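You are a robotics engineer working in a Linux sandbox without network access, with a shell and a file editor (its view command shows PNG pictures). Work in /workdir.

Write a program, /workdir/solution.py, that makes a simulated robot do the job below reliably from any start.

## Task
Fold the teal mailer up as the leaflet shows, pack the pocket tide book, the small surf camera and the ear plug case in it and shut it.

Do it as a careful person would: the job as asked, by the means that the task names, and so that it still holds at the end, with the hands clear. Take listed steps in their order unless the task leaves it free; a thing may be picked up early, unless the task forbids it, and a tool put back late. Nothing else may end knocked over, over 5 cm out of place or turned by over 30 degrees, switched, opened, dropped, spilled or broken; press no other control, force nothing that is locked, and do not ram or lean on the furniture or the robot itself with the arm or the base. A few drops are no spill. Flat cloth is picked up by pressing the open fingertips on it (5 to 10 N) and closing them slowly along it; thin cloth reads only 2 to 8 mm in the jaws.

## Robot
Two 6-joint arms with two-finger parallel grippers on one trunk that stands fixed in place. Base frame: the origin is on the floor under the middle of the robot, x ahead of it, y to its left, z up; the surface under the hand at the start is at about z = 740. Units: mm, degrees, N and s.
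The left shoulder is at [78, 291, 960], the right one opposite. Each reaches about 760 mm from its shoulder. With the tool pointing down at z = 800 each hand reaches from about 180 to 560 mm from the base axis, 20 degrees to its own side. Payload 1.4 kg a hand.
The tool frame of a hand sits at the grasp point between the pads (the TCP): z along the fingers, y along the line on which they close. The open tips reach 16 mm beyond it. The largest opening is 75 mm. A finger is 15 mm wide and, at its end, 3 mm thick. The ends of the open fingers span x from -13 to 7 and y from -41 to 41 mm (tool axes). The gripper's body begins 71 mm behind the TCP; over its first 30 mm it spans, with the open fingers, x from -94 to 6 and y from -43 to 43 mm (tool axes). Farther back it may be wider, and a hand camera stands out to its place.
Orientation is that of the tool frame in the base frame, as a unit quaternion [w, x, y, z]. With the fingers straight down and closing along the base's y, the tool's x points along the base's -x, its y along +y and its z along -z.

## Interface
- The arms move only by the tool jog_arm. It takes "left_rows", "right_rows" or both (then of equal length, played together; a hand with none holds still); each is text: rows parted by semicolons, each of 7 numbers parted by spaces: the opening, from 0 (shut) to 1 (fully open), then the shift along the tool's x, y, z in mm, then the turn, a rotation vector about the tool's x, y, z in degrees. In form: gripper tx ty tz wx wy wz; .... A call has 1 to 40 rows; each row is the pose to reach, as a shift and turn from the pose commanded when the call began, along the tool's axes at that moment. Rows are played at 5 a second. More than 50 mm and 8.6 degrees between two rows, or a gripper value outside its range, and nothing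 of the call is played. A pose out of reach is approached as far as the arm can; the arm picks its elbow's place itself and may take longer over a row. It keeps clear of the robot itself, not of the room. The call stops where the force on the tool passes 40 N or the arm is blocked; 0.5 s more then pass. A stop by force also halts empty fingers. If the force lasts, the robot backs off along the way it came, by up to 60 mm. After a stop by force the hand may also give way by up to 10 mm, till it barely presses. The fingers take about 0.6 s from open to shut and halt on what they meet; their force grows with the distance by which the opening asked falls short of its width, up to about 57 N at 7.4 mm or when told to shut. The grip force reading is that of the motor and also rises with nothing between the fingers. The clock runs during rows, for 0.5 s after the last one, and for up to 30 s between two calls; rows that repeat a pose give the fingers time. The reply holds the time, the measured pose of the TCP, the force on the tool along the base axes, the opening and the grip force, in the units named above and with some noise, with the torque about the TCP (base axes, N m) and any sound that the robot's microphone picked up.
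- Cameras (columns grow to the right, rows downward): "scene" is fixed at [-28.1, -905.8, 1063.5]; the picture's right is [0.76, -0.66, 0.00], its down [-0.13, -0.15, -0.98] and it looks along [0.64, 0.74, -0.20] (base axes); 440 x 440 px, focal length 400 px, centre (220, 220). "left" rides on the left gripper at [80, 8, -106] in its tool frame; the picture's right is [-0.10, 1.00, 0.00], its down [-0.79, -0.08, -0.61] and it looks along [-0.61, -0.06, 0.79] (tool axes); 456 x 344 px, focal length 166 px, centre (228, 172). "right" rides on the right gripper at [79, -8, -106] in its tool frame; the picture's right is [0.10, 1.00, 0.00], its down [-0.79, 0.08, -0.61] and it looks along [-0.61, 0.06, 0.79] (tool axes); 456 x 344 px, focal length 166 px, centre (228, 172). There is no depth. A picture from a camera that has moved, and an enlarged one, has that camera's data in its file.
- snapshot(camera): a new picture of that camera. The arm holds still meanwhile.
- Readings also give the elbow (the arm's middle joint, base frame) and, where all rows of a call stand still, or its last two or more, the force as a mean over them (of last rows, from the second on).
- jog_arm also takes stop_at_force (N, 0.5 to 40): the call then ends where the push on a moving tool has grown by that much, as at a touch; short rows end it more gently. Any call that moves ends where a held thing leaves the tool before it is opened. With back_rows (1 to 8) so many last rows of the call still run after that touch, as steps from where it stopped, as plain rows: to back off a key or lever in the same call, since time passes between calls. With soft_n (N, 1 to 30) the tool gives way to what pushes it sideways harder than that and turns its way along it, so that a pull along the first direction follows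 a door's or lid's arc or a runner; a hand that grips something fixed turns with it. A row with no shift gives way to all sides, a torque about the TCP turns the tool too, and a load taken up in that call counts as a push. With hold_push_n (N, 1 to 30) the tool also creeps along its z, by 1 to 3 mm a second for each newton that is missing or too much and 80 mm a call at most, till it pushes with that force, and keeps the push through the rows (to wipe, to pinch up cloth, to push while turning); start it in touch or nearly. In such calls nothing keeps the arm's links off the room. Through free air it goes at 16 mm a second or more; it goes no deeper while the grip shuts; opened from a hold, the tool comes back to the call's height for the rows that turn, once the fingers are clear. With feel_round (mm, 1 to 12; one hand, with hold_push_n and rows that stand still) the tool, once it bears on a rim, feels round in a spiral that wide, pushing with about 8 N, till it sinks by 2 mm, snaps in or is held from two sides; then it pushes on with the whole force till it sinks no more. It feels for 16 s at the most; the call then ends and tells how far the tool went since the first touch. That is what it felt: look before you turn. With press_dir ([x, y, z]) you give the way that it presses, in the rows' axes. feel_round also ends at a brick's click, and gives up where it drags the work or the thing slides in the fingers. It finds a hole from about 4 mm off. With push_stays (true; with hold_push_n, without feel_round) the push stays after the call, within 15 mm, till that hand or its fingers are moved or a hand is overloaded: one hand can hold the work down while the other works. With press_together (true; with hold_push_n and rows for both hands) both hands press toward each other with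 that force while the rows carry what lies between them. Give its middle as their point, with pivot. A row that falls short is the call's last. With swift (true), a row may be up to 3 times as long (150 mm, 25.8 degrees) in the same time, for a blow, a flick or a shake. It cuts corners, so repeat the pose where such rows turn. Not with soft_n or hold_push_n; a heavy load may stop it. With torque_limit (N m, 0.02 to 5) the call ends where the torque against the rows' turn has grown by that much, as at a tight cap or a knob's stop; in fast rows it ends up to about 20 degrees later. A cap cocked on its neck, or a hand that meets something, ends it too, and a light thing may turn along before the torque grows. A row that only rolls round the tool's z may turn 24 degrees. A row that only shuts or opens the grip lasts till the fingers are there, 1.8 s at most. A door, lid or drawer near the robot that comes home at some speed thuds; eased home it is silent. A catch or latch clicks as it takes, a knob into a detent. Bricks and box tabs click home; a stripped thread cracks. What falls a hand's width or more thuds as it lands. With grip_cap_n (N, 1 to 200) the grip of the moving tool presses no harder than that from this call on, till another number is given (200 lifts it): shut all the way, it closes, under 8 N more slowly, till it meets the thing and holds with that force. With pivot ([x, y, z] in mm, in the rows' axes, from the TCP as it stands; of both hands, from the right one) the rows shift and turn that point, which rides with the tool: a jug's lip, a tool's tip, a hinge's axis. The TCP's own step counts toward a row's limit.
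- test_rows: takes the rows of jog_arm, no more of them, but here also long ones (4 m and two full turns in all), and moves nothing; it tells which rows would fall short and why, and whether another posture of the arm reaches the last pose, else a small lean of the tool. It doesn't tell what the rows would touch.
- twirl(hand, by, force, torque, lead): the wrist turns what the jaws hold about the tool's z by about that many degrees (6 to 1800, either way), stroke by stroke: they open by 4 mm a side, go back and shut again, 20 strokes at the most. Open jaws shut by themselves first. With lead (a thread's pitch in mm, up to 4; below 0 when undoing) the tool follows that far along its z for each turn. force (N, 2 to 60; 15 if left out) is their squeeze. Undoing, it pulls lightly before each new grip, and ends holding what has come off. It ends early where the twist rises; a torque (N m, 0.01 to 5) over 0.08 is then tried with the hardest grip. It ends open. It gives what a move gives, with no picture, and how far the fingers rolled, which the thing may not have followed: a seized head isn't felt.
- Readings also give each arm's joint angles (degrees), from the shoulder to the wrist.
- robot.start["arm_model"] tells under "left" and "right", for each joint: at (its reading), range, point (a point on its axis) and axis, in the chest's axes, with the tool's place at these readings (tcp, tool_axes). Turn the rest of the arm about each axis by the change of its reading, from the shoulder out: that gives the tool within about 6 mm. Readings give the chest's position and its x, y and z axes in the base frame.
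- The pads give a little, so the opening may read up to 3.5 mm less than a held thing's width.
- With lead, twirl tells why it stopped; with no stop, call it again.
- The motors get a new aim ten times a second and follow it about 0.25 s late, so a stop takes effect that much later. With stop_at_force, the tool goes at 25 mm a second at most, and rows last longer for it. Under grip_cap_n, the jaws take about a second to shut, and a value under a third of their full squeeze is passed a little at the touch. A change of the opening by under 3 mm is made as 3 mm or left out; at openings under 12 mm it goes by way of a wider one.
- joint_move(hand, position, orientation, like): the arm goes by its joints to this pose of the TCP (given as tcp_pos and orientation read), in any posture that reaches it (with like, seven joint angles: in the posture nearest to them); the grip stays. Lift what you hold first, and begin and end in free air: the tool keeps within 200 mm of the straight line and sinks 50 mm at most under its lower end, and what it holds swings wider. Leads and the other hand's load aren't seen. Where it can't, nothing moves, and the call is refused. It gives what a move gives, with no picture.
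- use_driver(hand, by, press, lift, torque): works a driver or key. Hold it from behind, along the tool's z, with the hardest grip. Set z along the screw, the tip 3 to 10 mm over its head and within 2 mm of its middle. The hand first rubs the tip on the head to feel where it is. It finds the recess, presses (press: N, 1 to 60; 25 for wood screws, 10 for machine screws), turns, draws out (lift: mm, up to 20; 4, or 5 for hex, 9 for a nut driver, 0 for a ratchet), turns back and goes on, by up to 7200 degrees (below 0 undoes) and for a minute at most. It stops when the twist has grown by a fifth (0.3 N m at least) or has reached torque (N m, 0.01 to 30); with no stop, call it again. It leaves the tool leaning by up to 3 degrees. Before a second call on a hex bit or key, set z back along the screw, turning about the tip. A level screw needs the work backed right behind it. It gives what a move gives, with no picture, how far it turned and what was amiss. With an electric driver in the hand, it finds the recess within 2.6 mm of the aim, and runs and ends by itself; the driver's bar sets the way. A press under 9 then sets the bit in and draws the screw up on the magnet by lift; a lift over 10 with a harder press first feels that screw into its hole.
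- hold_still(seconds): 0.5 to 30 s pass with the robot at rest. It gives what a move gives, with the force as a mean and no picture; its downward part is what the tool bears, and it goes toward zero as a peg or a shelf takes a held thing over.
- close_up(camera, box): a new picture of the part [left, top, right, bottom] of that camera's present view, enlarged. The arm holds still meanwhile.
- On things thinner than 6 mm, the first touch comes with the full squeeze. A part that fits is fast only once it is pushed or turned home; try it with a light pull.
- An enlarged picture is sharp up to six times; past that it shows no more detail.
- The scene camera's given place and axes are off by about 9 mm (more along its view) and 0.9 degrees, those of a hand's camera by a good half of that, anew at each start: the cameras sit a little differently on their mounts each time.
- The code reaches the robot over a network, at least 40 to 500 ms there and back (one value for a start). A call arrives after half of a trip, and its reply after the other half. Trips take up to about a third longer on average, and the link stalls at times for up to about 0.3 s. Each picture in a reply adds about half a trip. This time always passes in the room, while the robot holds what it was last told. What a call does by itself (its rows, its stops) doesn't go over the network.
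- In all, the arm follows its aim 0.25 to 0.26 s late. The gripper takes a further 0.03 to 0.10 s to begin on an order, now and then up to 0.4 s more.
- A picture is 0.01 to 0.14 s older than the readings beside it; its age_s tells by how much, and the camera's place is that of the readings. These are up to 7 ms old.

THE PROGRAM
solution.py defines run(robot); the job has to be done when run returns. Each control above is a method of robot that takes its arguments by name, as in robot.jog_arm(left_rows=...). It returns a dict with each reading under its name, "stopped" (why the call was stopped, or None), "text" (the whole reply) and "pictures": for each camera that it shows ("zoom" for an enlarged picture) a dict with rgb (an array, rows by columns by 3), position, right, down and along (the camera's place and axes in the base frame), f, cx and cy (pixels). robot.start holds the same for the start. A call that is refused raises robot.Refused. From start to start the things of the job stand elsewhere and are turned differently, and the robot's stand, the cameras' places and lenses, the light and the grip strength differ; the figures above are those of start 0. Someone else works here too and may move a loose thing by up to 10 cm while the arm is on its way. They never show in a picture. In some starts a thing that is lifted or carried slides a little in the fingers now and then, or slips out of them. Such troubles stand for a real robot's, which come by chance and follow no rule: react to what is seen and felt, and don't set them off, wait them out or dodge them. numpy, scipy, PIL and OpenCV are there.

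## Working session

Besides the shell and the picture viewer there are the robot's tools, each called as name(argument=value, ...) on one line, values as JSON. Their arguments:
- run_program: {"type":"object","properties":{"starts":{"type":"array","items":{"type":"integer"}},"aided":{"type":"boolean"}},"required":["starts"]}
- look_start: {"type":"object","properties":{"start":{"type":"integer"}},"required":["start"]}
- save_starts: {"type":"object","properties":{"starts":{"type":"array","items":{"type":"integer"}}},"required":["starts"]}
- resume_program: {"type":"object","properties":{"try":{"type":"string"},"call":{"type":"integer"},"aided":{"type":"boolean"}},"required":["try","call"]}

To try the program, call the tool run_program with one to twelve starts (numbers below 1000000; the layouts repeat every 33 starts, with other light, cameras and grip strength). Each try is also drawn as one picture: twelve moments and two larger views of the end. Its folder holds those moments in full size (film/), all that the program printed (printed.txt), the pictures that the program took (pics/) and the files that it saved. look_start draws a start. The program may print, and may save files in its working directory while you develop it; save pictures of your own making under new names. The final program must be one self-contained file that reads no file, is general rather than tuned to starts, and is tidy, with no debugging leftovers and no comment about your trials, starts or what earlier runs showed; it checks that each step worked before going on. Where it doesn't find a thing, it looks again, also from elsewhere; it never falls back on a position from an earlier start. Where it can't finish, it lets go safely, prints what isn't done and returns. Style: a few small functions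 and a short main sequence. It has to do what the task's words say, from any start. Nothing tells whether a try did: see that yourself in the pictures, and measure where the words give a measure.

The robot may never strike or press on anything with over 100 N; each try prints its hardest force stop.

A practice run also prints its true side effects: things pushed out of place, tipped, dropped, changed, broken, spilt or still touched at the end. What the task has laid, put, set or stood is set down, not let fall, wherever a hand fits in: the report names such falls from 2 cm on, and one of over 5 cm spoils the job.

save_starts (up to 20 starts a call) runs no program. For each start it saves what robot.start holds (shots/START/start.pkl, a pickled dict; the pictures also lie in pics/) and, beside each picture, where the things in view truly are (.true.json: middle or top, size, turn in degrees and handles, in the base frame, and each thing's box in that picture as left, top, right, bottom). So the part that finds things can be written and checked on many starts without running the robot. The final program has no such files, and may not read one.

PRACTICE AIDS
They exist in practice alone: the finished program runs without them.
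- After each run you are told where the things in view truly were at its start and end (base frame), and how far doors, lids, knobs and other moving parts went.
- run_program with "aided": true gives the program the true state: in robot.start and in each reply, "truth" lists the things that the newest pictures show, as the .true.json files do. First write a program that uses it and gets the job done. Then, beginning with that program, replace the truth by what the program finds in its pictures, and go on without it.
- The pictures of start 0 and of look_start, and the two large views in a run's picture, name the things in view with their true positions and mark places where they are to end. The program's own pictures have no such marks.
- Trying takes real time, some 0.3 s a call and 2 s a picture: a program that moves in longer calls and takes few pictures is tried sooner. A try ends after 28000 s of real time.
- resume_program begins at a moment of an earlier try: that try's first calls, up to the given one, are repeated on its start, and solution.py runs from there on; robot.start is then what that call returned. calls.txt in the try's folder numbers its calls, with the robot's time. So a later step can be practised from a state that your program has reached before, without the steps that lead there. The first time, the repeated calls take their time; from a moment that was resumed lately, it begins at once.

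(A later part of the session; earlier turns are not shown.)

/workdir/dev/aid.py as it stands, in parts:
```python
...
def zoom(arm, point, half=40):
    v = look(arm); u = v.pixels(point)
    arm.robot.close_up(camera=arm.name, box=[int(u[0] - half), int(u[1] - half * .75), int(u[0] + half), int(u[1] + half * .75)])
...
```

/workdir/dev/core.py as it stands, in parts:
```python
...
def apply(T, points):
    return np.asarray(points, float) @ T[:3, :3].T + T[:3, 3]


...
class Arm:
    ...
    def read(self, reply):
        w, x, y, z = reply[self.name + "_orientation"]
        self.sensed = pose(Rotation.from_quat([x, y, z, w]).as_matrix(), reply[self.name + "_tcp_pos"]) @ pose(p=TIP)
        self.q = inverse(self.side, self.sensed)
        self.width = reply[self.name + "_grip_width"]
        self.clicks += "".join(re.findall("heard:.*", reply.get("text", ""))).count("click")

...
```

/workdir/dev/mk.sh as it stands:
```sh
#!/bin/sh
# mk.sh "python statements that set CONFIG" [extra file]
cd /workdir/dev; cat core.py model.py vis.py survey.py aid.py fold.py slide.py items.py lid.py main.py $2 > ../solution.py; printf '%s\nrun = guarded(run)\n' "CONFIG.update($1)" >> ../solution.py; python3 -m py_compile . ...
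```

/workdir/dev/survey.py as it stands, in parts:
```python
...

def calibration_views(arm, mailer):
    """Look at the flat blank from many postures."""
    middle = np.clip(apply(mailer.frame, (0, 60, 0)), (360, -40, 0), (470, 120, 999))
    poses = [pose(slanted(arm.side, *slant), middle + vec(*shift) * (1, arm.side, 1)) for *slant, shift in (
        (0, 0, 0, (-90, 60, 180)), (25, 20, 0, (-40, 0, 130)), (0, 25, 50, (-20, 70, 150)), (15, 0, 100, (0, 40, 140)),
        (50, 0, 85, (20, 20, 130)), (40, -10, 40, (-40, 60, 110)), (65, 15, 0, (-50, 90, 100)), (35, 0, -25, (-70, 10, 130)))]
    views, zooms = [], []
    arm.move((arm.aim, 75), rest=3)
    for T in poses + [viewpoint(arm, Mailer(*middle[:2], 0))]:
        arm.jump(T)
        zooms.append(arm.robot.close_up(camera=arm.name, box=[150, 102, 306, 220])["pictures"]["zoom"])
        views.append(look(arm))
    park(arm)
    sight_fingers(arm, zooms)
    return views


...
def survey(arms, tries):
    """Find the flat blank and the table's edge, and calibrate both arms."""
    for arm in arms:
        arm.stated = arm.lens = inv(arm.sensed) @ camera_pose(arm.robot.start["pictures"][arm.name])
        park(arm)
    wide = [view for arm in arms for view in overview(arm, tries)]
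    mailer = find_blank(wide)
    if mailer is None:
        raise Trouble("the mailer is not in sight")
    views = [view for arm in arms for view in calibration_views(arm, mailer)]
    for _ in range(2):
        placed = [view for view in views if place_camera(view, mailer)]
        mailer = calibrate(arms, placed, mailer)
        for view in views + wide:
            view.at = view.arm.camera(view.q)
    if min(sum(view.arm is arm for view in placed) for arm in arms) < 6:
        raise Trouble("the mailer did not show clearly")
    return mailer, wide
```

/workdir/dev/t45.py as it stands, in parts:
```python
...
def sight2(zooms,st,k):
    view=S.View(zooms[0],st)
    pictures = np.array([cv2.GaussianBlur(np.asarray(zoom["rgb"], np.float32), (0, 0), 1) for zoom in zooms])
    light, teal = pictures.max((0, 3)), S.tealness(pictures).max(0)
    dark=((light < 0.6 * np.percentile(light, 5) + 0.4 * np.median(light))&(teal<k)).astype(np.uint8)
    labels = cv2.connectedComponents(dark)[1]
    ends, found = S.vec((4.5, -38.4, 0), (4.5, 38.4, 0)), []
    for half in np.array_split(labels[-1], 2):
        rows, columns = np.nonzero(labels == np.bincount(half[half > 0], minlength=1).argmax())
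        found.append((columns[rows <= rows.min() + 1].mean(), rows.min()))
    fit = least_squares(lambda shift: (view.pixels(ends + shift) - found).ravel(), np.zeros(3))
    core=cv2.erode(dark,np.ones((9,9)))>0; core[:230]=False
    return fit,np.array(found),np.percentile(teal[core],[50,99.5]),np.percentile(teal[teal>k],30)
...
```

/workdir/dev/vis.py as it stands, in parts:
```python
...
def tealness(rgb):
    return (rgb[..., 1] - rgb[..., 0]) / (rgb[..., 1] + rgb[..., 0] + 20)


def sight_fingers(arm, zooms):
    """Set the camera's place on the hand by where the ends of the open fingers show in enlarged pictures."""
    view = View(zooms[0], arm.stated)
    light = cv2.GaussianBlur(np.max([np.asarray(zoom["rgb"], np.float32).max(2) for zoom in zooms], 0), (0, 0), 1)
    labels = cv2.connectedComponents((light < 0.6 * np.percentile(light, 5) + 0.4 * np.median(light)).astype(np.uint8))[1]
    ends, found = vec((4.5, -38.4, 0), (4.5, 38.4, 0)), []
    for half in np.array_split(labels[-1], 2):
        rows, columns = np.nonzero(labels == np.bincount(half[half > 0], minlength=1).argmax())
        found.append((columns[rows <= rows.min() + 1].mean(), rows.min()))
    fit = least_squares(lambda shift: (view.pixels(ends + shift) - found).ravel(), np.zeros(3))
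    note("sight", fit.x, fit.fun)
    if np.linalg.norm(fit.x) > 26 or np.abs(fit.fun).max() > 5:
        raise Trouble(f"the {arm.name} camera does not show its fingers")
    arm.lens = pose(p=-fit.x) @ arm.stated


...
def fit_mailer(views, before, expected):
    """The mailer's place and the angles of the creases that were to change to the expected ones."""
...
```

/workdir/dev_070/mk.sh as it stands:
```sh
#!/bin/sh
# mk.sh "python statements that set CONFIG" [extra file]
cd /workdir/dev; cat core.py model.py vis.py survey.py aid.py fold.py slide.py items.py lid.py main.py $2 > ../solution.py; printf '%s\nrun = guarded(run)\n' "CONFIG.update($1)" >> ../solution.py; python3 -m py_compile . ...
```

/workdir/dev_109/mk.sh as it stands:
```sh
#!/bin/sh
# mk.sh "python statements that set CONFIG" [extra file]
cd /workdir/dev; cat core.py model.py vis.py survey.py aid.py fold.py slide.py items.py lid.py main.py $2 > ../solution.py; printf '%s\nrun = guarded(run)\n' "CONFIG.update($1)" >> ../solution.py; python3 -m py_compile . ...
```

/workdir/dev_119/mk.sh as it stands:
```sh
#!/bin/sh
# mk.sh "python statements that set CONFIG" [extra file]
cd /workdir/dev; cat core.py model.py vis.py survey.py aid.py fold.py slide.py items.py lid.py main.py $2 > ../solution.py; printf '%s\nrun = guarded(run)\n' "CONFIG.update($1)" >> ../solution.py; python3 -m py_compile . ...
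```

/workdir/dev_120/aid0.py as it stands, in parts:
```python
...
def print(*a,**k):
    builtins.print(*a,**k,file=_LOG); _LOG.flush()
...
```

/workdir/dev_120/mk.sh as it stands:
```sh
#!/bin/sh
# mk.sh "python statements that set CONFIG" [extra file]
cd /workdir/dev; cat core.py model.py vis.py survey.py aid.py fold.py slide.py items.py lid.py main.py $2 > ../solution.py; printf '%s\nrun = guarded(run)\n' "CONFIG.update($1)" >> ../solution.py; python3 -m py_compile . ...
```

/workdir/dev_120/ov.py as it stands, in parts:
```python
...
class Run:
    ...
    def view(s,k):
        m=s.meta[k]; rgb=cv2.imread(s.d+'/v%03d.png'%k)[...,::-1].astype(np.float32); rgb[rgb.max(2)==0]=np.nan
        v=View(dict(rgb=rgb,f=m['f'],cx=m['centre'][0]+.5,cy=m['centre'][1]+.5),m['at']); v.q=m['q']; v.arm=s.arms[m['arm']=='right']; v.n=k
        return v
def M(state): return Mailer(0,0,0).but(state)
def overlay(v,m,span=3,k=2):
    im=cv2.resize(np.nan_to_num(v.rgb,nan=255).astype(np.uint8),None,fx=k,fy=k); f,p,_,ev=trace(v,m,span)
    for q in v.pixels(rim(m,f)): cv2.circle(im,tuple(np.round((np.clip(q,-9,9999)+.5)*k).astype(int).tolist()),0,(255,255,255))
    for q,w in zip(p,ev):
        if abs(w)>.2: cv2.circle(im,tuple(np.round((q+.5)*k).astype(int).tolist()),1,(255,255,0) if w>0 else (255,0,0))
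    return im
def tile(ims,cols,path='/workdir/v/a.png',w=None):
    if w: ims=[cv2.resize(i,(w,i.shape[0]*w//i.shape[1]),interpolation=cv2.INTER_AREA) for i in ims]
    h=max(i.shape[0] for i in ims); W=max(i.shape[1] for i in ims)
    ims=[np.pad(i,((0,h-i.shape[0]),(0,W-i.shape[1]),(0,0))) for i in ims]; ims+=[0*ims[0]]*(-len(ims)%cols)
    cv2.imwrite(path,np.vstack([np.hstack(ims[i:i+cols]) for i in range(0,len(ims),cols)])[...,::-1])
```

```bash
cd /workdir/dev; python3 - <<'E'
import re
s=open('vis.py').read()
a='''    light = cv2.GaussianBlur(np.max([np.asarray(zoom["rgb"], np.float32).max(2) for zoom in zooms], 0), (0, 0), 1)
    labels = cv2.connectedComponents((light < 0.6 * np.percentile(light, 5) + 0.4 * np.median(light)).astype(np.uint8))[1]
'''
b='''    pictures = np.array([cv2.GaussianBlur(np.asarray(zoom["rgb"], np.float32), (0, 0), 1) for zoom in zooms])
    light, teal = pictures.max((0, 3)), tealness(pictures).max(0)
    always_black = (light < 0.6 * np.percentile(light, 5) + 0.4 * np.median(light)) & (teal < 0.16)
    labels = cv2.connectedComponents(always_black.astype(np.uint8))[1]
'''
assert a in s; s=s.replace(a,b)
s=s.replace("if np.linalg.norm(fit.x) > 26 or","if np.linalg.norm(fit.x) > 34 or")
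open('vis.py','w').write(s)
s=open('survey.py').read()
s=s.replace('''def calibration_views(arm, mailer):
    """Look at the flat blank from many postures."""
    middle = np.clip(apply(mailer.frame, (0, 60, 0)), (360, -40, 0), (470, 120, 999))
''','''def calibration_views(arm, mailer, tries):
    """Look at the flat blank from many postures; each further try looks from elsewhere."""
    middle = np.clip(apply(mailer.frame, (0, 60, 0)), (360, -40, 0), (470, 120, 999)) + (0, 30, -20)[tries % 3] * arm.side * Y
''').replace("calibration_views(arm, mailer)]","calibration_views(arm, mailer, tries)]")
open('survey.py','w').write(s)
E
cat fold.py
```

```text
# ---------------------------------------------------------------- folding

class Station:
    """A frame under the middle of the mailer's floor, with its axes about those of the robot."""

    def __init__(self, mailer):
        self.frame = mailer.frame @ pose(turn(-90 * round(mailer["yaw"] / 90) * Z))

    def hand(self, arm, at, lean=0, pitch=0, roll=0, yaw=0):
        return self.frame @ pose(turn(yaw * Z) @ slanted(arm.side, lean, pitch, roll), at)

    def way(self, direction):
        return self.frame[:3, :3] @ direction

    def shifted(self, by):
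        other = copy.copy(self)
        other.frame = self.frame @ pose(p=by)
        return other


def raised(T, height):
    return pose(p=height * Z) @ T


def ray(side, angle):
    """The direction of a flap that lay out to this side and is folded up by the angle."""
    return vec(0, side * np.cos(np.radians(angle)), np.sin(np.radians(angle)))


def press(arm, T, force, opening=0):
    """Come down on the board or the table, gently, and push on it."""
    arm.move((raised(T, 10), opening), rest=0)
    play({arm: arm.plan([(T, opening, -2 * Z)], 18) + arm.plan([(T, opening, force * Z), (T, opening, force)], 40)})
    note('  touch', arm.name, force[2], '%.1f' % (apply(arm.at, [(x, y * (opening / 2 + 2), 0) for x in (-5, 4.5) for y in (1, -1)])[:, 2].min() - TABLE))


def touch(arm, T, force, opening=0, above=60):
    """Go above a place and press on it."""
    arm.jump(raised(T, above))
    press(arm, T, force, opening)


def lift(arm, height=70):
    arm.move(raised(arm.aim, 10), raised(arm.aim, height), speed=100, rest=0)


def get_under(arm, station, x, edge, opening=30):
    """Push the outer finger against a flat flap's edge, and twist its corner in under it."""
    arm.bearing, push = vec(0, arm.side * opening / 2, 0), station.way(-7.5 * arm.side * Y)

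    def pad(y, z, lean=12, pitch=-4, yaw=-6):
        return station.hand(arm, (x, arm.side * y, z), lean, pitch, 0, arm.side * yaw) @ pose(p=-arm.bearing)

    touch(arm, pad(edge + 9, 1), -5 * Z, opening, 40)
    felt = apply(arm.at, arm.bearing)[2] - TABLE
    arm.move((pad(edge, felt - 4), opening, push - 3 * Z), speed=30)
    arm.move(*[(pad(edge, felt - 2, *slant), opening, push + 2 * Z) for slant in ((), (22, 27, 0), (45, 28, 15))], speed=55)
    arm.move((pad(edge - 15, felt + 6, 48, 10, 5), opening, Z), speed=60)


def sweep(arm, station, x, crease, path, opening=0, lean=50, speed=80):
    """Take the outer finger's end along (angle, radius, force) about a crease."""
    arm.bearing = vec(0, arm.side * opening / 2, 0)
    hinge = vec(x, arm.side * crease, BOARD / 2)
    arm.move(*[(station.hand(arm, hinge + radius * ray(arm.side, angle), lean) @ pose(p=-arm.bearing),
                opening, station.way(force * ray(arm.side, angle + 90))) for angle, radius, force in path], speed=speed)


def backed(T, distance):
    return T @ pose(p=-distance * Z)


def hold_floor(arm, station, force=14):
    """Press on the floor between the standing walls."""
    T = station.hand(arm, (-10, arm.side * 12, 4), 16, 25)
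    arm.jump(station.hand(arm, (-70, arm.side * 190, 150), 22, 25))
    arm.move((raised(T, 100), 0), (raised(T, 40), 0), speed=160, rest=0)
    press(arm, T, -force * Z)


def break_front(arm, holder, station):
    """Hold the front wall down and lift the rest of the blank, so that the wall then stands off the table."""
    touch(holder, station.hand(holder, (0, -72, 4), 58), vec(0, 1, -15))
    get_under(arm, station, 0, 279)
    sweep(arm, station, 0, -54, [(a, 313, 1) for a in range(8, 57, 4)], 30, speed=100)
    arm.wait(2)
    sweep(arm, station, 0, -54, [(a, 313, 0) for a in (48, 40, 32, 24)], 30, speed=100)
    lift(holder)
    sweep(arm, station, 0, -54, [(16, 313, 0), (8, 315, 0), (4, 322, 0), (4, 360, 0)], 30)
    lift(arm)
    park(holder)


def fold_back(arm, holder, station, angle):
    """Raise the lid and with it the back wall, and bend that far enough past square that it stays up."""
    touch(holder, station.hand(holder, (0, -25, 4), 58), vec(0, 1, -15))
    if angle < 12:
        get_under(arm, station, 0, 279)
        sweep(arm, station, 0, 54, [(a, 205, 1.5) for a in range(10, 51, 5)], 30)
        sweep(arm, station, 0, 54, [(35, 207, 0), (20, 210, 0), (12, 250, 0)], 30)
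    else:
        arm.jump(station.hand(arm, (0, 310, 90), 50))
    sweep(arm, station, 0, 54, [(12, 250, 0), (12, 250, 0), (10, 200, 0)])
    sweep(arm, station, 0, 54, [(a, 200, 1.5) for a in range(20, 81, 10)] + [(80, 150, 2), (80, 100, 3), (85, 55, 4)]
          + [(a, 52, 5) for a in range(95, 166, 10)])
    arm.wait(10)
    sweep(arm, station, 0, 54, [(a, 52, 0) for a in (150, 120, 90, 60)] + [(45, 150, 0)])
    lift(holder)
    park(arm)


def fold_front(arm, holder, station, depth):
    """Raise the front wall in the same way, while the other hand reaches over the lid to hold the floor."""
    over = [station.hand(holder, (-110, 170, 255), 0, 25), station.hand(holder, (-110, -10, 255), 0, 25),
            station.hand(holder, (-90, -10, 120), 0, 22), station.hand(holder, (-45, 9, 64), 0, 22)]
    holder.jump(over[0])
    holder.move((over[1], 0), *over[2:], speed=160)
    press(holder, station.hand(holder, (-45, 15, 4), 3, 22), vec(0, -2.5, -13))
    arm.jump(station.hand(arm, (30, -170, 70), 50))
    sweep(arm, station, 30, 54, [(6, 100, 0), (5, 80, 0)])
    sweep(arm, station, 30, 54, [(7, 60, 0), (12, 52, 1)], speed=30)
    sweep(arm, station, 30, 54, [(a, 50, 4) for a in range(20, 101, 10)])
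    sweep(arm, station, 30, 54, [(a, a / 5 + 30, 5) for a in (110, 120, 130, 140)], 0, 60, 35)
    down = station.way(vec(0, 2, -6))
    arm.move((arm.aim, 0, down))        # from here on the push itself holds the mailer down
    holder.move(raised(holder.aim, 10), *over[:1:-1], speed=80)
    arm.move((pose(p=station.way(vec(0, 7, -depth))) @ arm.aim, 0, down), speed=20)
    arm.wait(10)
    sweep(arm, station, 30, 54, [(a, 56, 0) for a in (140, 120, 90, 60)] + [(45, 120, 0)], 0, 60)
    park(arm)
    holder.move(*over[1::-1], speed=160)


def set_mailer(arm, mailer, goal):
    """Take the front wall between the jaws, set it upright and bring the mailer to the goal."""
    held = pose(turn((90 - 90 * arm.side) * Z) @ slanted(arm.side, 0, 10), (-25 * arm.side, -55, 38))
    grip = mailer.frame @ held
    arm.jump(raised(grip, 215) @ pose(turn(-12 * Y)))
    arm.move((raised(grip, 60), 50), speed=160, rest=0)
    arm.move((grip, 50), speed=80)
    arm.move((grip, 0), rest=3)
    arm.move(*[between(mailer.frame, goal, share) @ held for share in np.linspace(0, 1, 10)], rest=3)
    arm.move((arm.at, 30), rest=2)
    arm.move(raised(arm.aim, 70), pose(slanted(arm.side, 20, 20), apply(goal, (-150 * arm.side, -90, 170))), rest=0)


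def fold_ear(arm, station, end, peak):
    """Push an ear of the front (end -1) or back (end 1) wall in, far enough past square that it stays."""
    def at(angle, force):
        c, s = np.cos(np.radians(angle)), np.sin(np.radians(angle))
        along, push = vec(-end * s, arm.side * c, 0), vec(-end * c, -arm.side * s, 0)
        late = np.clip((angle - 95) / 60, 0, 1)
        slant = (60 - 10 * late, 10, 0, 45 * late * arm.side) if end > 0 else (60, np.clip(angle / 6, 0, 14))
        root = vec(end * 54, arm.side * 87.4, np.interp(angle, (0, 90, 150), (21, 30, 24)))
        radius = np.interp(angle, (0, 80, 120), (29, 32 - 2.5 * end, 35))
        return station.hand(arm, root + radius * along - 5 * push, *slant), 0, station.way(force * push)

    arm.bearing = np.zeros(3)
    start = station.hand(arm, (96 if end > 0 else -86, arm.side * 118, 24), 60, 14 if end > 0 else 0)
    arm.jump(raised(backed(start, 70), 30))
    arm.move((backed(start, 50), 0), start, rest=0)
    arm.move(*[at(angle, 1.5) for angle in range(-10, 91, 20)], speed=55)
    if np.linalg.norm((arm.at - arm.aim)[:3, 3]) < 11:      # else the finger is caught, and would overturn the wall
        arm.move(*[at(angle, 2) for angle in np.linspace(100, peak, 6)], speed=80)
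        arm.wait(8)
        arm.move(at(140, 0), at(115, 0), speed=110, rest=0)
    arm.move(at(90, 0), at(65, 0), backed(at(65, 0)[0], 60), speed=110, rest=0)


def release_floor(arm, station):
    lift(arm, 100)
    arm.move(station.hand(arm, (-70, arm.side * 190, 150), 22, 25), speed=200, rest=0)


def erect(arm, station, end, low=False):
    """Push the front (end -1) or back (end 1) wall upright from outside; low, the hand passes under the lid's wing."""
    def at(x):
        if low:
            return station.hand(arm, (x, arm.side * 78, 32), 69, (x - 58) * 0.43)
        return station.hand(arm, (end * x, arm.side * 76, 45), 63, 18 * (end < 0))

    start = at(92 + 4 * end)
    arm.jump(raised(backed(start, 90), 20))
    arm.move((backed(start, 70), 0), start, rest=0)
    arm.move((at(56), 0, station.way((2 if low else 1.5) * -end * X)), speed=50, rest=15)
    arm.move(start, backed(start, 90), rest=0)


def raise_side(arm, station):
    """Fold an outer side wall up against the ears."""
    get_under(arm, station, 0, 222.5)
    sweep(arm, station, 0, 90.7, [(a, 118, 1.5) for a in range(15, 91, 5)], 30, 54)
    sweep(arm, station, 0, 90.7, [(a, 120, 0) for a in (70, 50, 35)] + [(25, 130, 0), (20, 175, 0)], 30, 54, 120)


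def roll_wall(arm, station):
    """Push a raised side wall upright and fold its inner half over till it points into the box."""
    side = arm.side

    def pushing(centre, radius, angle, force, lean, pitch=25, opening=0, x=-8):
        at = vec(x, side * centre[0], centre[1]) + radius * ray(side, angle)
        T = station.hand(arm, at, lean, pitch) @ pose(p=side * opening / 2 * Y)
        return T, opening, station.way(force * ray(side, angle + 90))

    arm.bearing = np.zeros(3)
    arm.jump(pushing((90.7, 1.4), 190, 25, 0, 50, 10)[0])
    arm.move(pushing((90.7, 1.4), 170, 18, 0, 50, 8), pushing((90.7, 1.4), 110, 20, 0, 50, 8), rest=0)
    arm.move(*[pushing((90.7, 1.4), 110, a, 1.5, 50, min(a / 2.5, 25)) for a in range(30, 91, 10)], speed=80)
    arm.bearing = vec(0, side * 15, 0)
    arm.move(*[pushing((90.7, 64.5), 46, a, 2.5, 50 - (a - 90) / 3, 25 + (a - 90) / 3, min(a - 80, 66), -8 + 0.6 * (a - 90))
               for a in range(100, 151, 10)], speed=60)
    arm.move(*[pushing((88, 66), 44, a, 3, 22, 45, 66, 28) for a in range(160, 181, 10)], speed=60)


def lock_wall(arm, station):
    """Close the jaws round a side wall, and press on its top with the palm till the tabs click into the floor."""
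    def jaws(inner, opening, z, force, lean=0):
        T = station.hand(arm, (30, arm.side * inner, z), lean, 45) @ pose(p=arm.side * opening / 2 * Y)
        return T, opening, -force * Z

    arm.move(jaws(44, 62, 60, 3, 10), jaws(45, 54, 52, 3), speed=40)
    arm.move(jaws(47, 50, 40, 3), jaws(54, 42, 32, 3), speed=30)
    arm.move(jaws(63, 32, 28, 2), jaws(72, 21, 26, 1), speed=20)
    arm.bearing, clicks = vec(4, 0, -80), arm.clicks
    arm.move(jaws(87.4, 0, 23, 0), speed=20, rest=5, grip_cap_n=200)
    station = station.shifted(0.7 * station.way(Y) @ (arm.at - arm.aim)[:3, 3] * Y)
    for tries in range(5):
        arm.move(jaws(75, 18, 24, 1), speed=20, rest=3, grip_cap_n=200)
        if tries > 1 and arm.side < 0:      # an ear is in the way where its wall leans out
            for end in (1, -1) if tries % 2 else (-1, 1):
                erect(arm.other, station.shifted(8 * X), end)
        arm.move(jaws(87.4, 0, 22, 0), speed=20, rest=5, grip_cap_n=200)
        if not 5 < arm.width < 15:
            raise Trouble("the wall is not between the jaws")
        arm.move(jaws(87.4, 0, 22, 0), rest=2, grip_cap_n=7)
        arm.move(jaws(87.4, 0, 15, 8), jaws(87.4, 0, 14, 23), speed=18, rest=4, may_stop=True)
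        arm.move(jaws(87.4, 0, 16, 2), speed=40)
        if arm.clicks >= clicks + (2 if tries < 2 else 1):
            arm.move((arm.at, 30), rest=3, grip_cap_n=200)
            arm.bearing = np.zeros(3)
            lift(arm, 80)
            return True
```

```bash
cd /workdir/dev; sed -n '/^def trace/,$p' vis.py; grep -n " see \|AGAIN\|^OK" ../runs/131_start213/log.txt | sed -n '8,30p' | cut -c1-150
```

```text
def trace(view, mailer, span):
    """Match the panels' edges to borders of teal at most span pixels off.

    For each rim point: its place on the face in view, the border's pixel and normal, and the evidence (-1 to 1)."""
    eye = view.at[:3, 3]
    points, above = rim(mailer, np.array([RIM, RIM + Z]))
    face = RIM + np.sign(np.sum((above - points) * (eye - points), 1))[:, None] * Z * BOARD / 2
    pixels, along, within = view.pixels(rim(mailer, np.array([face, face + np.cross(RIM_OUT, Z), face - 4 * RIM_OUT])))
    normals = (along - pixels)[:, ::-1] * (1, -1)
    normals *= (np.sign(np.sum(normals * (pixels - within), 1)) / (np.linalg.norm(normals, axis=1) + 1e-9))[:, None]
    width = max(int(span * 0.7), 4)
    steps = np.arange(-2 * span - width, 2 * span + width) / 2 + 0.25
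    colours = view.colours(pixels[:, None] + steps[:, None] * normals[:, None])
    either_side = np.concatenate(rim(mailer, np.array([face - RIM_OUT, face + 5 * RIM_OUT])))
    before, beyond = depth(eye, either_side, mailer).reshape(2, -1)
    seen = ~np.isnan(colours).any((1, 2)) & (before > -3) & (beyond > 8)
    means = np.lib.stride_tricks.sliding_window_view(np.nan_to_num(colours), width, 1).mean(-1)
    inner, outer = means[:, :-width], means[:, width:]
    offsets = np.arange(-2 * span, 2 * span + 1) / 2
    drop = np.clip((tealness(inner) - tealness(outer) - 0.08) / 0.1, 0, 1) * (tealness(inner) > 0.08)
    step = np.maximum((inner - outer) @ vec(-1, 1, 0), 0) * drop
    best = (step * (1 - 0.7 * (offsets / span) ** 2)).argmax(1)
    peak = np.maximum(step - 0.7 * step[np.arange(len(best)), best, None], 0)
    peak = peak * (np.abs(offsets - offsets[best, None]) <= width / 2)
    offset = peak @ offsets / (peak.sum(1) + 1e-9)
    evidence = drop[np.arange(len(best)), best] * (1 - (offset / span) ** 2) - (tealness(inner).max(1) < 0.08)
    return face, pixels + offset[:, None] * normals, normals, evidence * seen


def misses(view, mailer, traced, at):
    """By how many pixels the edges miss the borders that they were matched to."""
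    face, found, normals, evidence = traced
    return np.sum((view.pixels(rim(mailer, face), at) - found) * normals, 1)[evidence > 0.2]


def place_camera(view, mailer):
    """Find where the camera truly is by the mailer's edges; tell whether they then fit well."""
    for span in (24, 14, 8, 5, 3):
        traced = trace(view, mailer, span)
        if np.sum(traced[3] > 0.2) < 60:
            return False
        fit = least_squares(lambda x: misses(view, mailer, traced, view.at @ small(x)), np.zeros(6),
                            loss="cauchy", f_scale=span / 6)
        view.at = view.at @ small(fit.x)
    return np.mean(np.abs(fit.fun) < 1) > 0.55 and np.sum(traced[3] < -0.5) < 0.15 * len(fit.fun)


def refine(views, mailer, creases, spans):
    """Fit the mailer's place and these creases to the nearest borders, letting each camera shift a little."""
    names, told = ["x", "y", "yaw", *creases], [view.at for view in views]
    start = np.r_[[mailer[name] for name in names], np.zeros(6 * len(views))]
    spread, x = np.r_[[15] * len(names), [2, 2, 2, 0.3, 0.3, 0.3] * len(views)], 0 * start

    def settle(x):
        for view, at, by in zip(views, told, x[len(names):].reshape(-1, 6)):
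            view.at = at @ small(by)
        return mailer.but(dict(zip(names, start + x)))

    def misfit(x):
        moved = settle(x)
        miss = np.concatenate([misses(view, moved, traced, view.at) for view, traced in zip(views, traces)])
        return np.r_[x / spread, np.arctan(miss / 2) * 0.6]

    for span in spans:
        traces = [trace(view, settle(x), span) for view in views]
        x = least_squares(misfit, x, x_scale=spread, max_nfev=10).x
    return settle(x)


def agreement(views, mailer, span=5):
    """How much of the mailer's edges lies on borders of teal."""
    return sum(trace(view, mailer, span)[3].sum() for view in views)


def cover(views, mailer):
    """By how many pixels the teal outweighs the rest within the mailer's silhouette."""
    shapes, total = mailer.shapes().values(), 0
    for view in views:
        mask = np.zeros(view.teal.shape, np.uint8)
        for shape in shapes:
            cv2.fillConvexPoly(mask, (np.clip(view.pixels(shape), -3000, 3000) * 8).astype(np.int32), 1, shift=4)
        total += 4 * view.teal[mask > 0].sum()
    return total


def climb(views, mailer, names, steps):
    """Change these of the mailer's measures, by ever smaller steps, while its silhouette fits better."""
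    best = cover(views, mailer)
    for step in steps:
        before = -np.inf
        while best > before + 50:
            before = best
            for name in names:
                for change in vec(step, -step) * (1 if name in ("x", "y") else 0.5):
                    moved = mailer.but({name: mailer[name] + change})
                    score = cover(views, moved)
                    if score > best + 15:
                        best, mailer = score, moved
                        break
    return mailer


def scan(views, mailer, name):
    """The angle of a crease, over its whole range, that fits best."""
    choices = [mailer.but({name: angle}) for angle in range(-20, 130 if "ear" in name[0] or name[0] == "wing" else 101, 3)]
    return max(choices, key=lambda m: cover(views, m) / 40 + agreement(views, m) - abs(m[name] - mailer[name]) / 50)


def fit_mailer(views, before, expected):
    """The mailer's place and the angles of the creases that were to change to the expected ones."""
    place, creases = ["x", "y", "yaw"], list(expected)
    for view in views:
        view.teal = np.nan_to_num(np.clip((tealness(view.rgb[::2, ::2]) - 0.06) / 0.06, -1, 1))
    starts, fits = [before.but(expected)] + [before] * bool(creases), []
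    if not any(starts[0][name] for name in CREASES):
        starts.append(find_blank(views) or before)
    for start in starts:
        mailer = climb(views, start, place, (32, 16, 8))
        for name in creases:
            choices = [mailer.but({name: angle}) for angle in (mailer[name], *range(0, 91, 15))]
            mailer = max(choices, key=lambda m: cover(views, m) // 500)
        fits.append(climb(views, mailer, place + creases, (8, 4, 2)))
    mailer = max(fits, key=lambda m: cover(views, m) + 300 * (m is fits[0]))
    if {"back"} <= set(creases) <= {"back", "front"}:       # the outline alone may take the tall lid's slant for a shift
        return refine(views, mailer, creases, (24, 14, 8, 6, 4))
    own = [climb([view], mailer, place[:2], (4, 2, 1)) for view in views]
    mailer = mailer.but({name: np.mean([each[name] for each in own]) for name in place[:2]})
    for view, each in zip(views, own):
        view.at = mailer.frame @ inv(each.frame) @ view.at
    mailer = refine(views, mailer, [], (6,))
    for name in creases:
        mailer = scan(views, mailer, name)
    return refine(views, mailer, creases, (6, 4))


def table_map(views, feature, z, step):
    """Mean of a colour feature over the views, on a grid at height z: rows along x from 100, columns along y from -700."""
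    grid = np.stack(np.meshgrid(np.arange(100, 850, step), np.arange(-700, 900, step), [z], indexing="ij"), -1)[:, :, 0]
    colours = np.array([view.colours(view.pixels(grid)) for view in views])
    seen = ~np.isnan(colours[..., 0])
    return (np.sum(feature(np.nan_to_num(colours)) * seen, 0) / (seen.sum(0) + 0.1)).astype(np.float32)


def find_blank(views, step=5):
    """The flat blank's place: where its shape best covers what is teal."""
    teal = table_map(views, lambda rgb: np.clip((tealness(rgb) - 0.06) / 0.08, -1, 1), TABLE + BOARD, step)
    teal, best = np.pad(teal, 64), (-np.inf,)
    for yaw in range(-180, 180, 4):
        stencil = np.zeros((129, 129), np.uint8)
        for shape in Mailer(0, 0, yaw).shapes().values():
            cv2.fillConvexPoly(stencil, np.round(shape[:, 1::-1] / step + 64).astype(np.int32), 1)
        stencil = 2.0 * stencil - cv2.dilate(stencil, np.ones((9, 9)))
        _, score, _, (column, row) = cv2.minMaxLoc(cv2.matchTemplate(teal, stencil.astype(np.float32), cv2.TM_CCORR))
        best = max(best, (score / np.abs(stencil).sum(), 100 + row * step, column * step - 700, yaw))
    return Mailer(*best[1:]) if best[0] > 0.25 else None


def calibrate(arms, views, mailer):
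    """Fit both arms' errors and the blank's place to views whose cameras were placed by the blank."""
    spread = vec(*[3] * 6, 3, 3, 3, 0.7, 0.7, 0.7, 0.5, 0.5, 0.5, 3, 3, 4)

    def misfit(x):
        blank, both = on_table(*x[:3]) @ inv(mailer.frame), x[3:].reshape(2, -1)
        rest = list(both / spread)
        for view in views:
            errors = both[arms.index(view.arm)]
            miss = inv(blank @ view.at @ inv(pose(turn(errors[12:15])) @ view.arm.lens)) @ view.arm.true_pose(view.q, errors)
            rest += [miss[:3, 3] / 1.2, turn_of(miss[:3, :3]) / 0.4]
        return np.concatenate(rest)

    start = np.r_[mailer["x"], mailer["y"], mailer["yaw"], arms[0].errors, arms[1].errors]
    fit = least_squares(misfit, start, loss="soft_l1", f_scale=1.5)
    for arm, errors in zip(arms, fit.x[3:].reshape(2, -1)):
        arm.errors = errors
        arm.aim = arm.at
    note("calibration", len(views), fit.x[3:21], fit.x[21:], fit.fun[36:].reshape(-1, 6).std(0) * [1.2, 1.2, 1.2, .4, .4, .4])
    return Mailer(*fit.x[:3])
108:OK placing the blank t342
132: see (410 69 -5) err(0 -3 0) fr21/20
133:OK loosening the front wall t406
160: see (410 70 -4) err(3 -0 0) ba90/90
161:OK raising the back wall t491
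184: see (410 105 2) err(0 8 -0) fr82/76 ba80/84
185:AGAIN raising the front wall
207: see (409 126 3) err(1 12 -0) fr87/71 ba77/81
208:AGAIN raising the front wall
230: see (409 142 6) err(0 17 3) fr88/72 ba75/80
231:AGAIN raising the front wall
253: see (411 163 11) err(-3 5 0) fr89/85 ba74/76
254:OK raising the front wall t775
267: see (428 98 -90) err(7 -2 -1)
268:OK turning the mailer t816
311: see (432 95 -91) err(3 -1 0) Lfe89/89 Lbe92/92 fr89/88 ba89/88
312:OK folding the left ears t941
354: see (433 95 -91) err(3 -0 0) Rfe89/89 Rbe96/96 fr89/89 ba90/89
355:OK folding the right ears t1073
379: see (434 95 -91) err(2 -1 -0) Lo0/33 ba88/87
380:OK raising the left outer wall t1143
403: see (435 96 -91) err(1 -2 0) Ro0/34 ba88/87
404:OK raising the right outer wall t1203
```

```bash
cd /workdir/dev; cat t42.py; sed -n '/^def compare/,/^def /p' aid.py
```

```text
from off import *
import pickle
def load(tag): return {(x['run'],x['i']):x for x in pickle.load(open('/tmp/fit_%s.pkl'%tag,'rb'))}
def err(x): return vec(x['fit']['x']-x['true']['x'],x['fit']['y']-x['true']['y'],wrap(x['fit']['yaw']-x['true']['yaw']))
def line(x): return '%s %s c%.0f a%.0f'%(err(x),' '.join('%s%.0f/%.0f'%(sname(n),x['true'][n],x['fit'][n]) for n in x['creases']),x['cover'],x['agree'])
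A=load(sys.argv[1]); B=load(sys.argv[2]) if len(sys.argv)>2 else None
if B: A={k:A[k] for k in B if k in A}
for R in (A,B):
    if R: E=np.array([err(x) for x in R.values()]); print(len(E),'mean',E.mean(0),'std',E.std(0).round(2).tolist(),'dt %.1f'%np.mean([x['dt'] for x in R.values()]))
for k,x in A.items():
    if B is None:
        if np.abs(err(x)*(1,1,2)).max()>4.5: print(k,line(x))
    elif np.abs((err(x)-err(B[k]))*(1,1,2)).max()>2 or any(abs(x['fit'][n]-B[k]['fit'][n])>4 for n in x['creases']): print(k,line(x),'\n      ->',line(B[k]))
def compare(job, views, fit):
    guess, creases = job.mailer.but(job.coming), list(job.coming)
    t = true_mailer() if 'G' in _LAST else None
    record(kind='mailer', views=[v.n for v in views], told=[v.arm.camera(v.q) for v in views], guess=guess.state, before=job.mailer.state, coming=job.coming, creases=creases, fit=fit.state, true=t and t.state)
    if t is None:
        note(' see (%.0f %.0f %.0f)' % (fit['x'], fit['y'], fit['yaw']), *['%s%.0f' % (short(n), fit[n]) for n in creases]); return fit
    note(' see (%.0f %.0f %.0f) err(%.0f %.0f %.0f)' % (t['x'], t['y'], t['yaw'], fit['x'] - t['x'], fit['y'] - t['y'], wrap(fit['yaw'] - t['yaw'])), *['%s%.0f/%.0f' % (short(n), t[n], fit[n]) for n in creases])
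    return t if CONFIG['truth'] else fit
def item_truth(job, name, place):
```

```bash
cd /workdir/dev; cat t41.py; cat > t46.py <<'E'
from ov import *
r=Run('131_start213')
recs=[x for x in r.records if x.get('kind')=='mailer' and set(x['creases'])=={'front','back'}]
ims=[]
for x in recs[:3:2]:
    for k,at in zip(x['views'],x['told']):
        v=r.view(k); v.at=at
        ims.append(overlay(v,M(x['true']),4,1)); 
        v=r.view(k); v.at=at
    vs=[r.view(k) for k in x['views']]
    for v,at in zip(vs,x['told']): v.at=at
    m=fit_mailer(vs,M(x['before']),x['coming']); print({k:round(m[k],1) for k in ('x','y','yaw','front','back')},{k:round(v,1) for k,v in x['true'].items() if abs(v)>1.5}, {k:round(v,1) for k,v in x['before'].items() if abs(v)>1.5})
    ims+= [overlay(v,m,4,1) for v in vs]
tile(ims,4,w=330)
E
python3 t46.py
```

```text
"""benchmark of fit_mailer on recorded views: python3 t41.py tag run..."""
from ov import *
import time, multiprocessing as mp
cv2.setNumThreads(1)
def one(d):
    r=Run(d); out=[]
    for i,x in enumerate(r.records):
        if x['kind']!='mailer' or not x['true'] or not eval(os.environ.get('SEL','1')): continue
        vs=[r.view(k) for k in x['views']]
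        for v,t in zip(vs,x['told']): v.at=t
        t0=time.process_time(); fit=fit_mailer(vs,M(x['before']),x['coming']); dt=time.process_time()-t0
        T=M(x['true'])
        out.append(dict(run=d,i=i,dt=dt,creases=x['creases'],fit=fit.state,true=T.state,cover=cover(vs,fit),agree=agreement(vs,fit)))
    return out
if __name__=='__main__':
    ds=[os.path.basename(d) for n in sys.argv[2:] for d in sorted(glob.glob('/workdir/runs/%s_*'%n)) if os.path.exists(d+'/data.pkl')]
    with mp.Pool(os.cpu_count()) as p: res=sum(p.map(one,ds,1),[])
    pickle.dump(res,open('/tmp/fit_%s.pkl'%sys.argv[1],'wb')); print(len(res),np.mean([x['dt'] for x in res]),max(x['dt'] for x in res))
{'x': np.float64(412.7), 'y': np.float64(110.5), 'yaw': np.float64(1.9), 'front': np.float64(81.0), 'back': np.float64(81.3)} {'x': np.float64(410.1), 'y': np.float64(105.2), 'yaw': np.float64(2.4), 'front': 82.5, 'back': 80.5, ('back ear', 1): -22.2, ('back ear', -1): -22.2} {'x': np.float64(412.7), 'y': np.float64(70.0), 'yaw': np.float64(-3.2), 'front': np.float64(20.2), 'back': np.float64(89.7), ('back ear', 1): -15, ('back ear', -1): -15}
{'x': np.float64(410.2), 'y': np.float64(143.9), 'yaw': np.float64(6.2), 'front': np.float64(85.6), 'back': np.float64(75.2)} {'x': np.float64(408.5), 'y': np.float64(142.2), 'yaw': np.float64(6.4), 'front': 88.2, 'back': 74.9, ('front ear', 1): -12.4, ('back ear', 1): -20.3, ('front ear', -1): -12.4, ('back ear', -1): -20.6} {'x': np.float64(410.8), 'y': np.float64(137.8), 'yaw': np.float64(3.2), 'front': np.float64(71.2), 'back': np.float64(80.7), ('back ear', 1): -15, ('back ear', -1): -15}
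```

View /workdir/v/a.png

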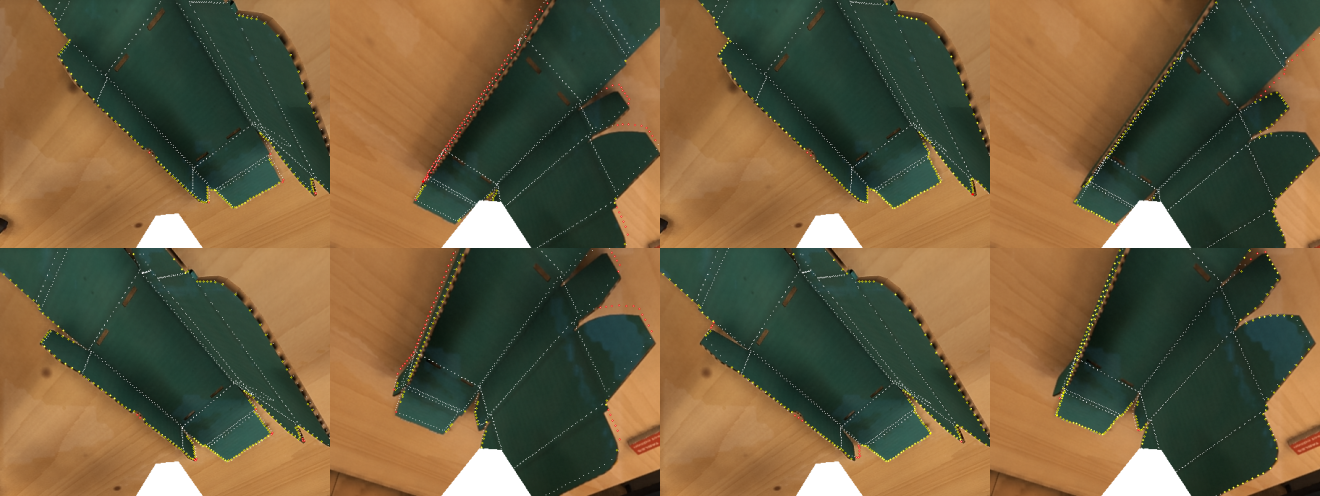

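```bash
cd /workdir/dev; ./mk.sh ''; cat br.sh
```

```text
#!/bin/sh
# br.sh RUN: brief of a dev run
for d in /workdir/runs/$1_*; do echo "== ${d##*/}: $(awk '/^.stage 4 /{on=1} /^.stage 5 /{on=0} on' $d/log.txt | grep "touch\| see" | awk '/touch/{printf "%s%.0f ", substr($2,1,1),$4} /see/{printf "%s %s %s ", $2,$3,$4}')"; grep "TROUBLE\|AGAIN" $d/log.txt | cut -c1-110; grep "in box" $d/log.txt | tail -3 | tr '\n' ' ' | sed 's/ *in box//g'; echo; done
```

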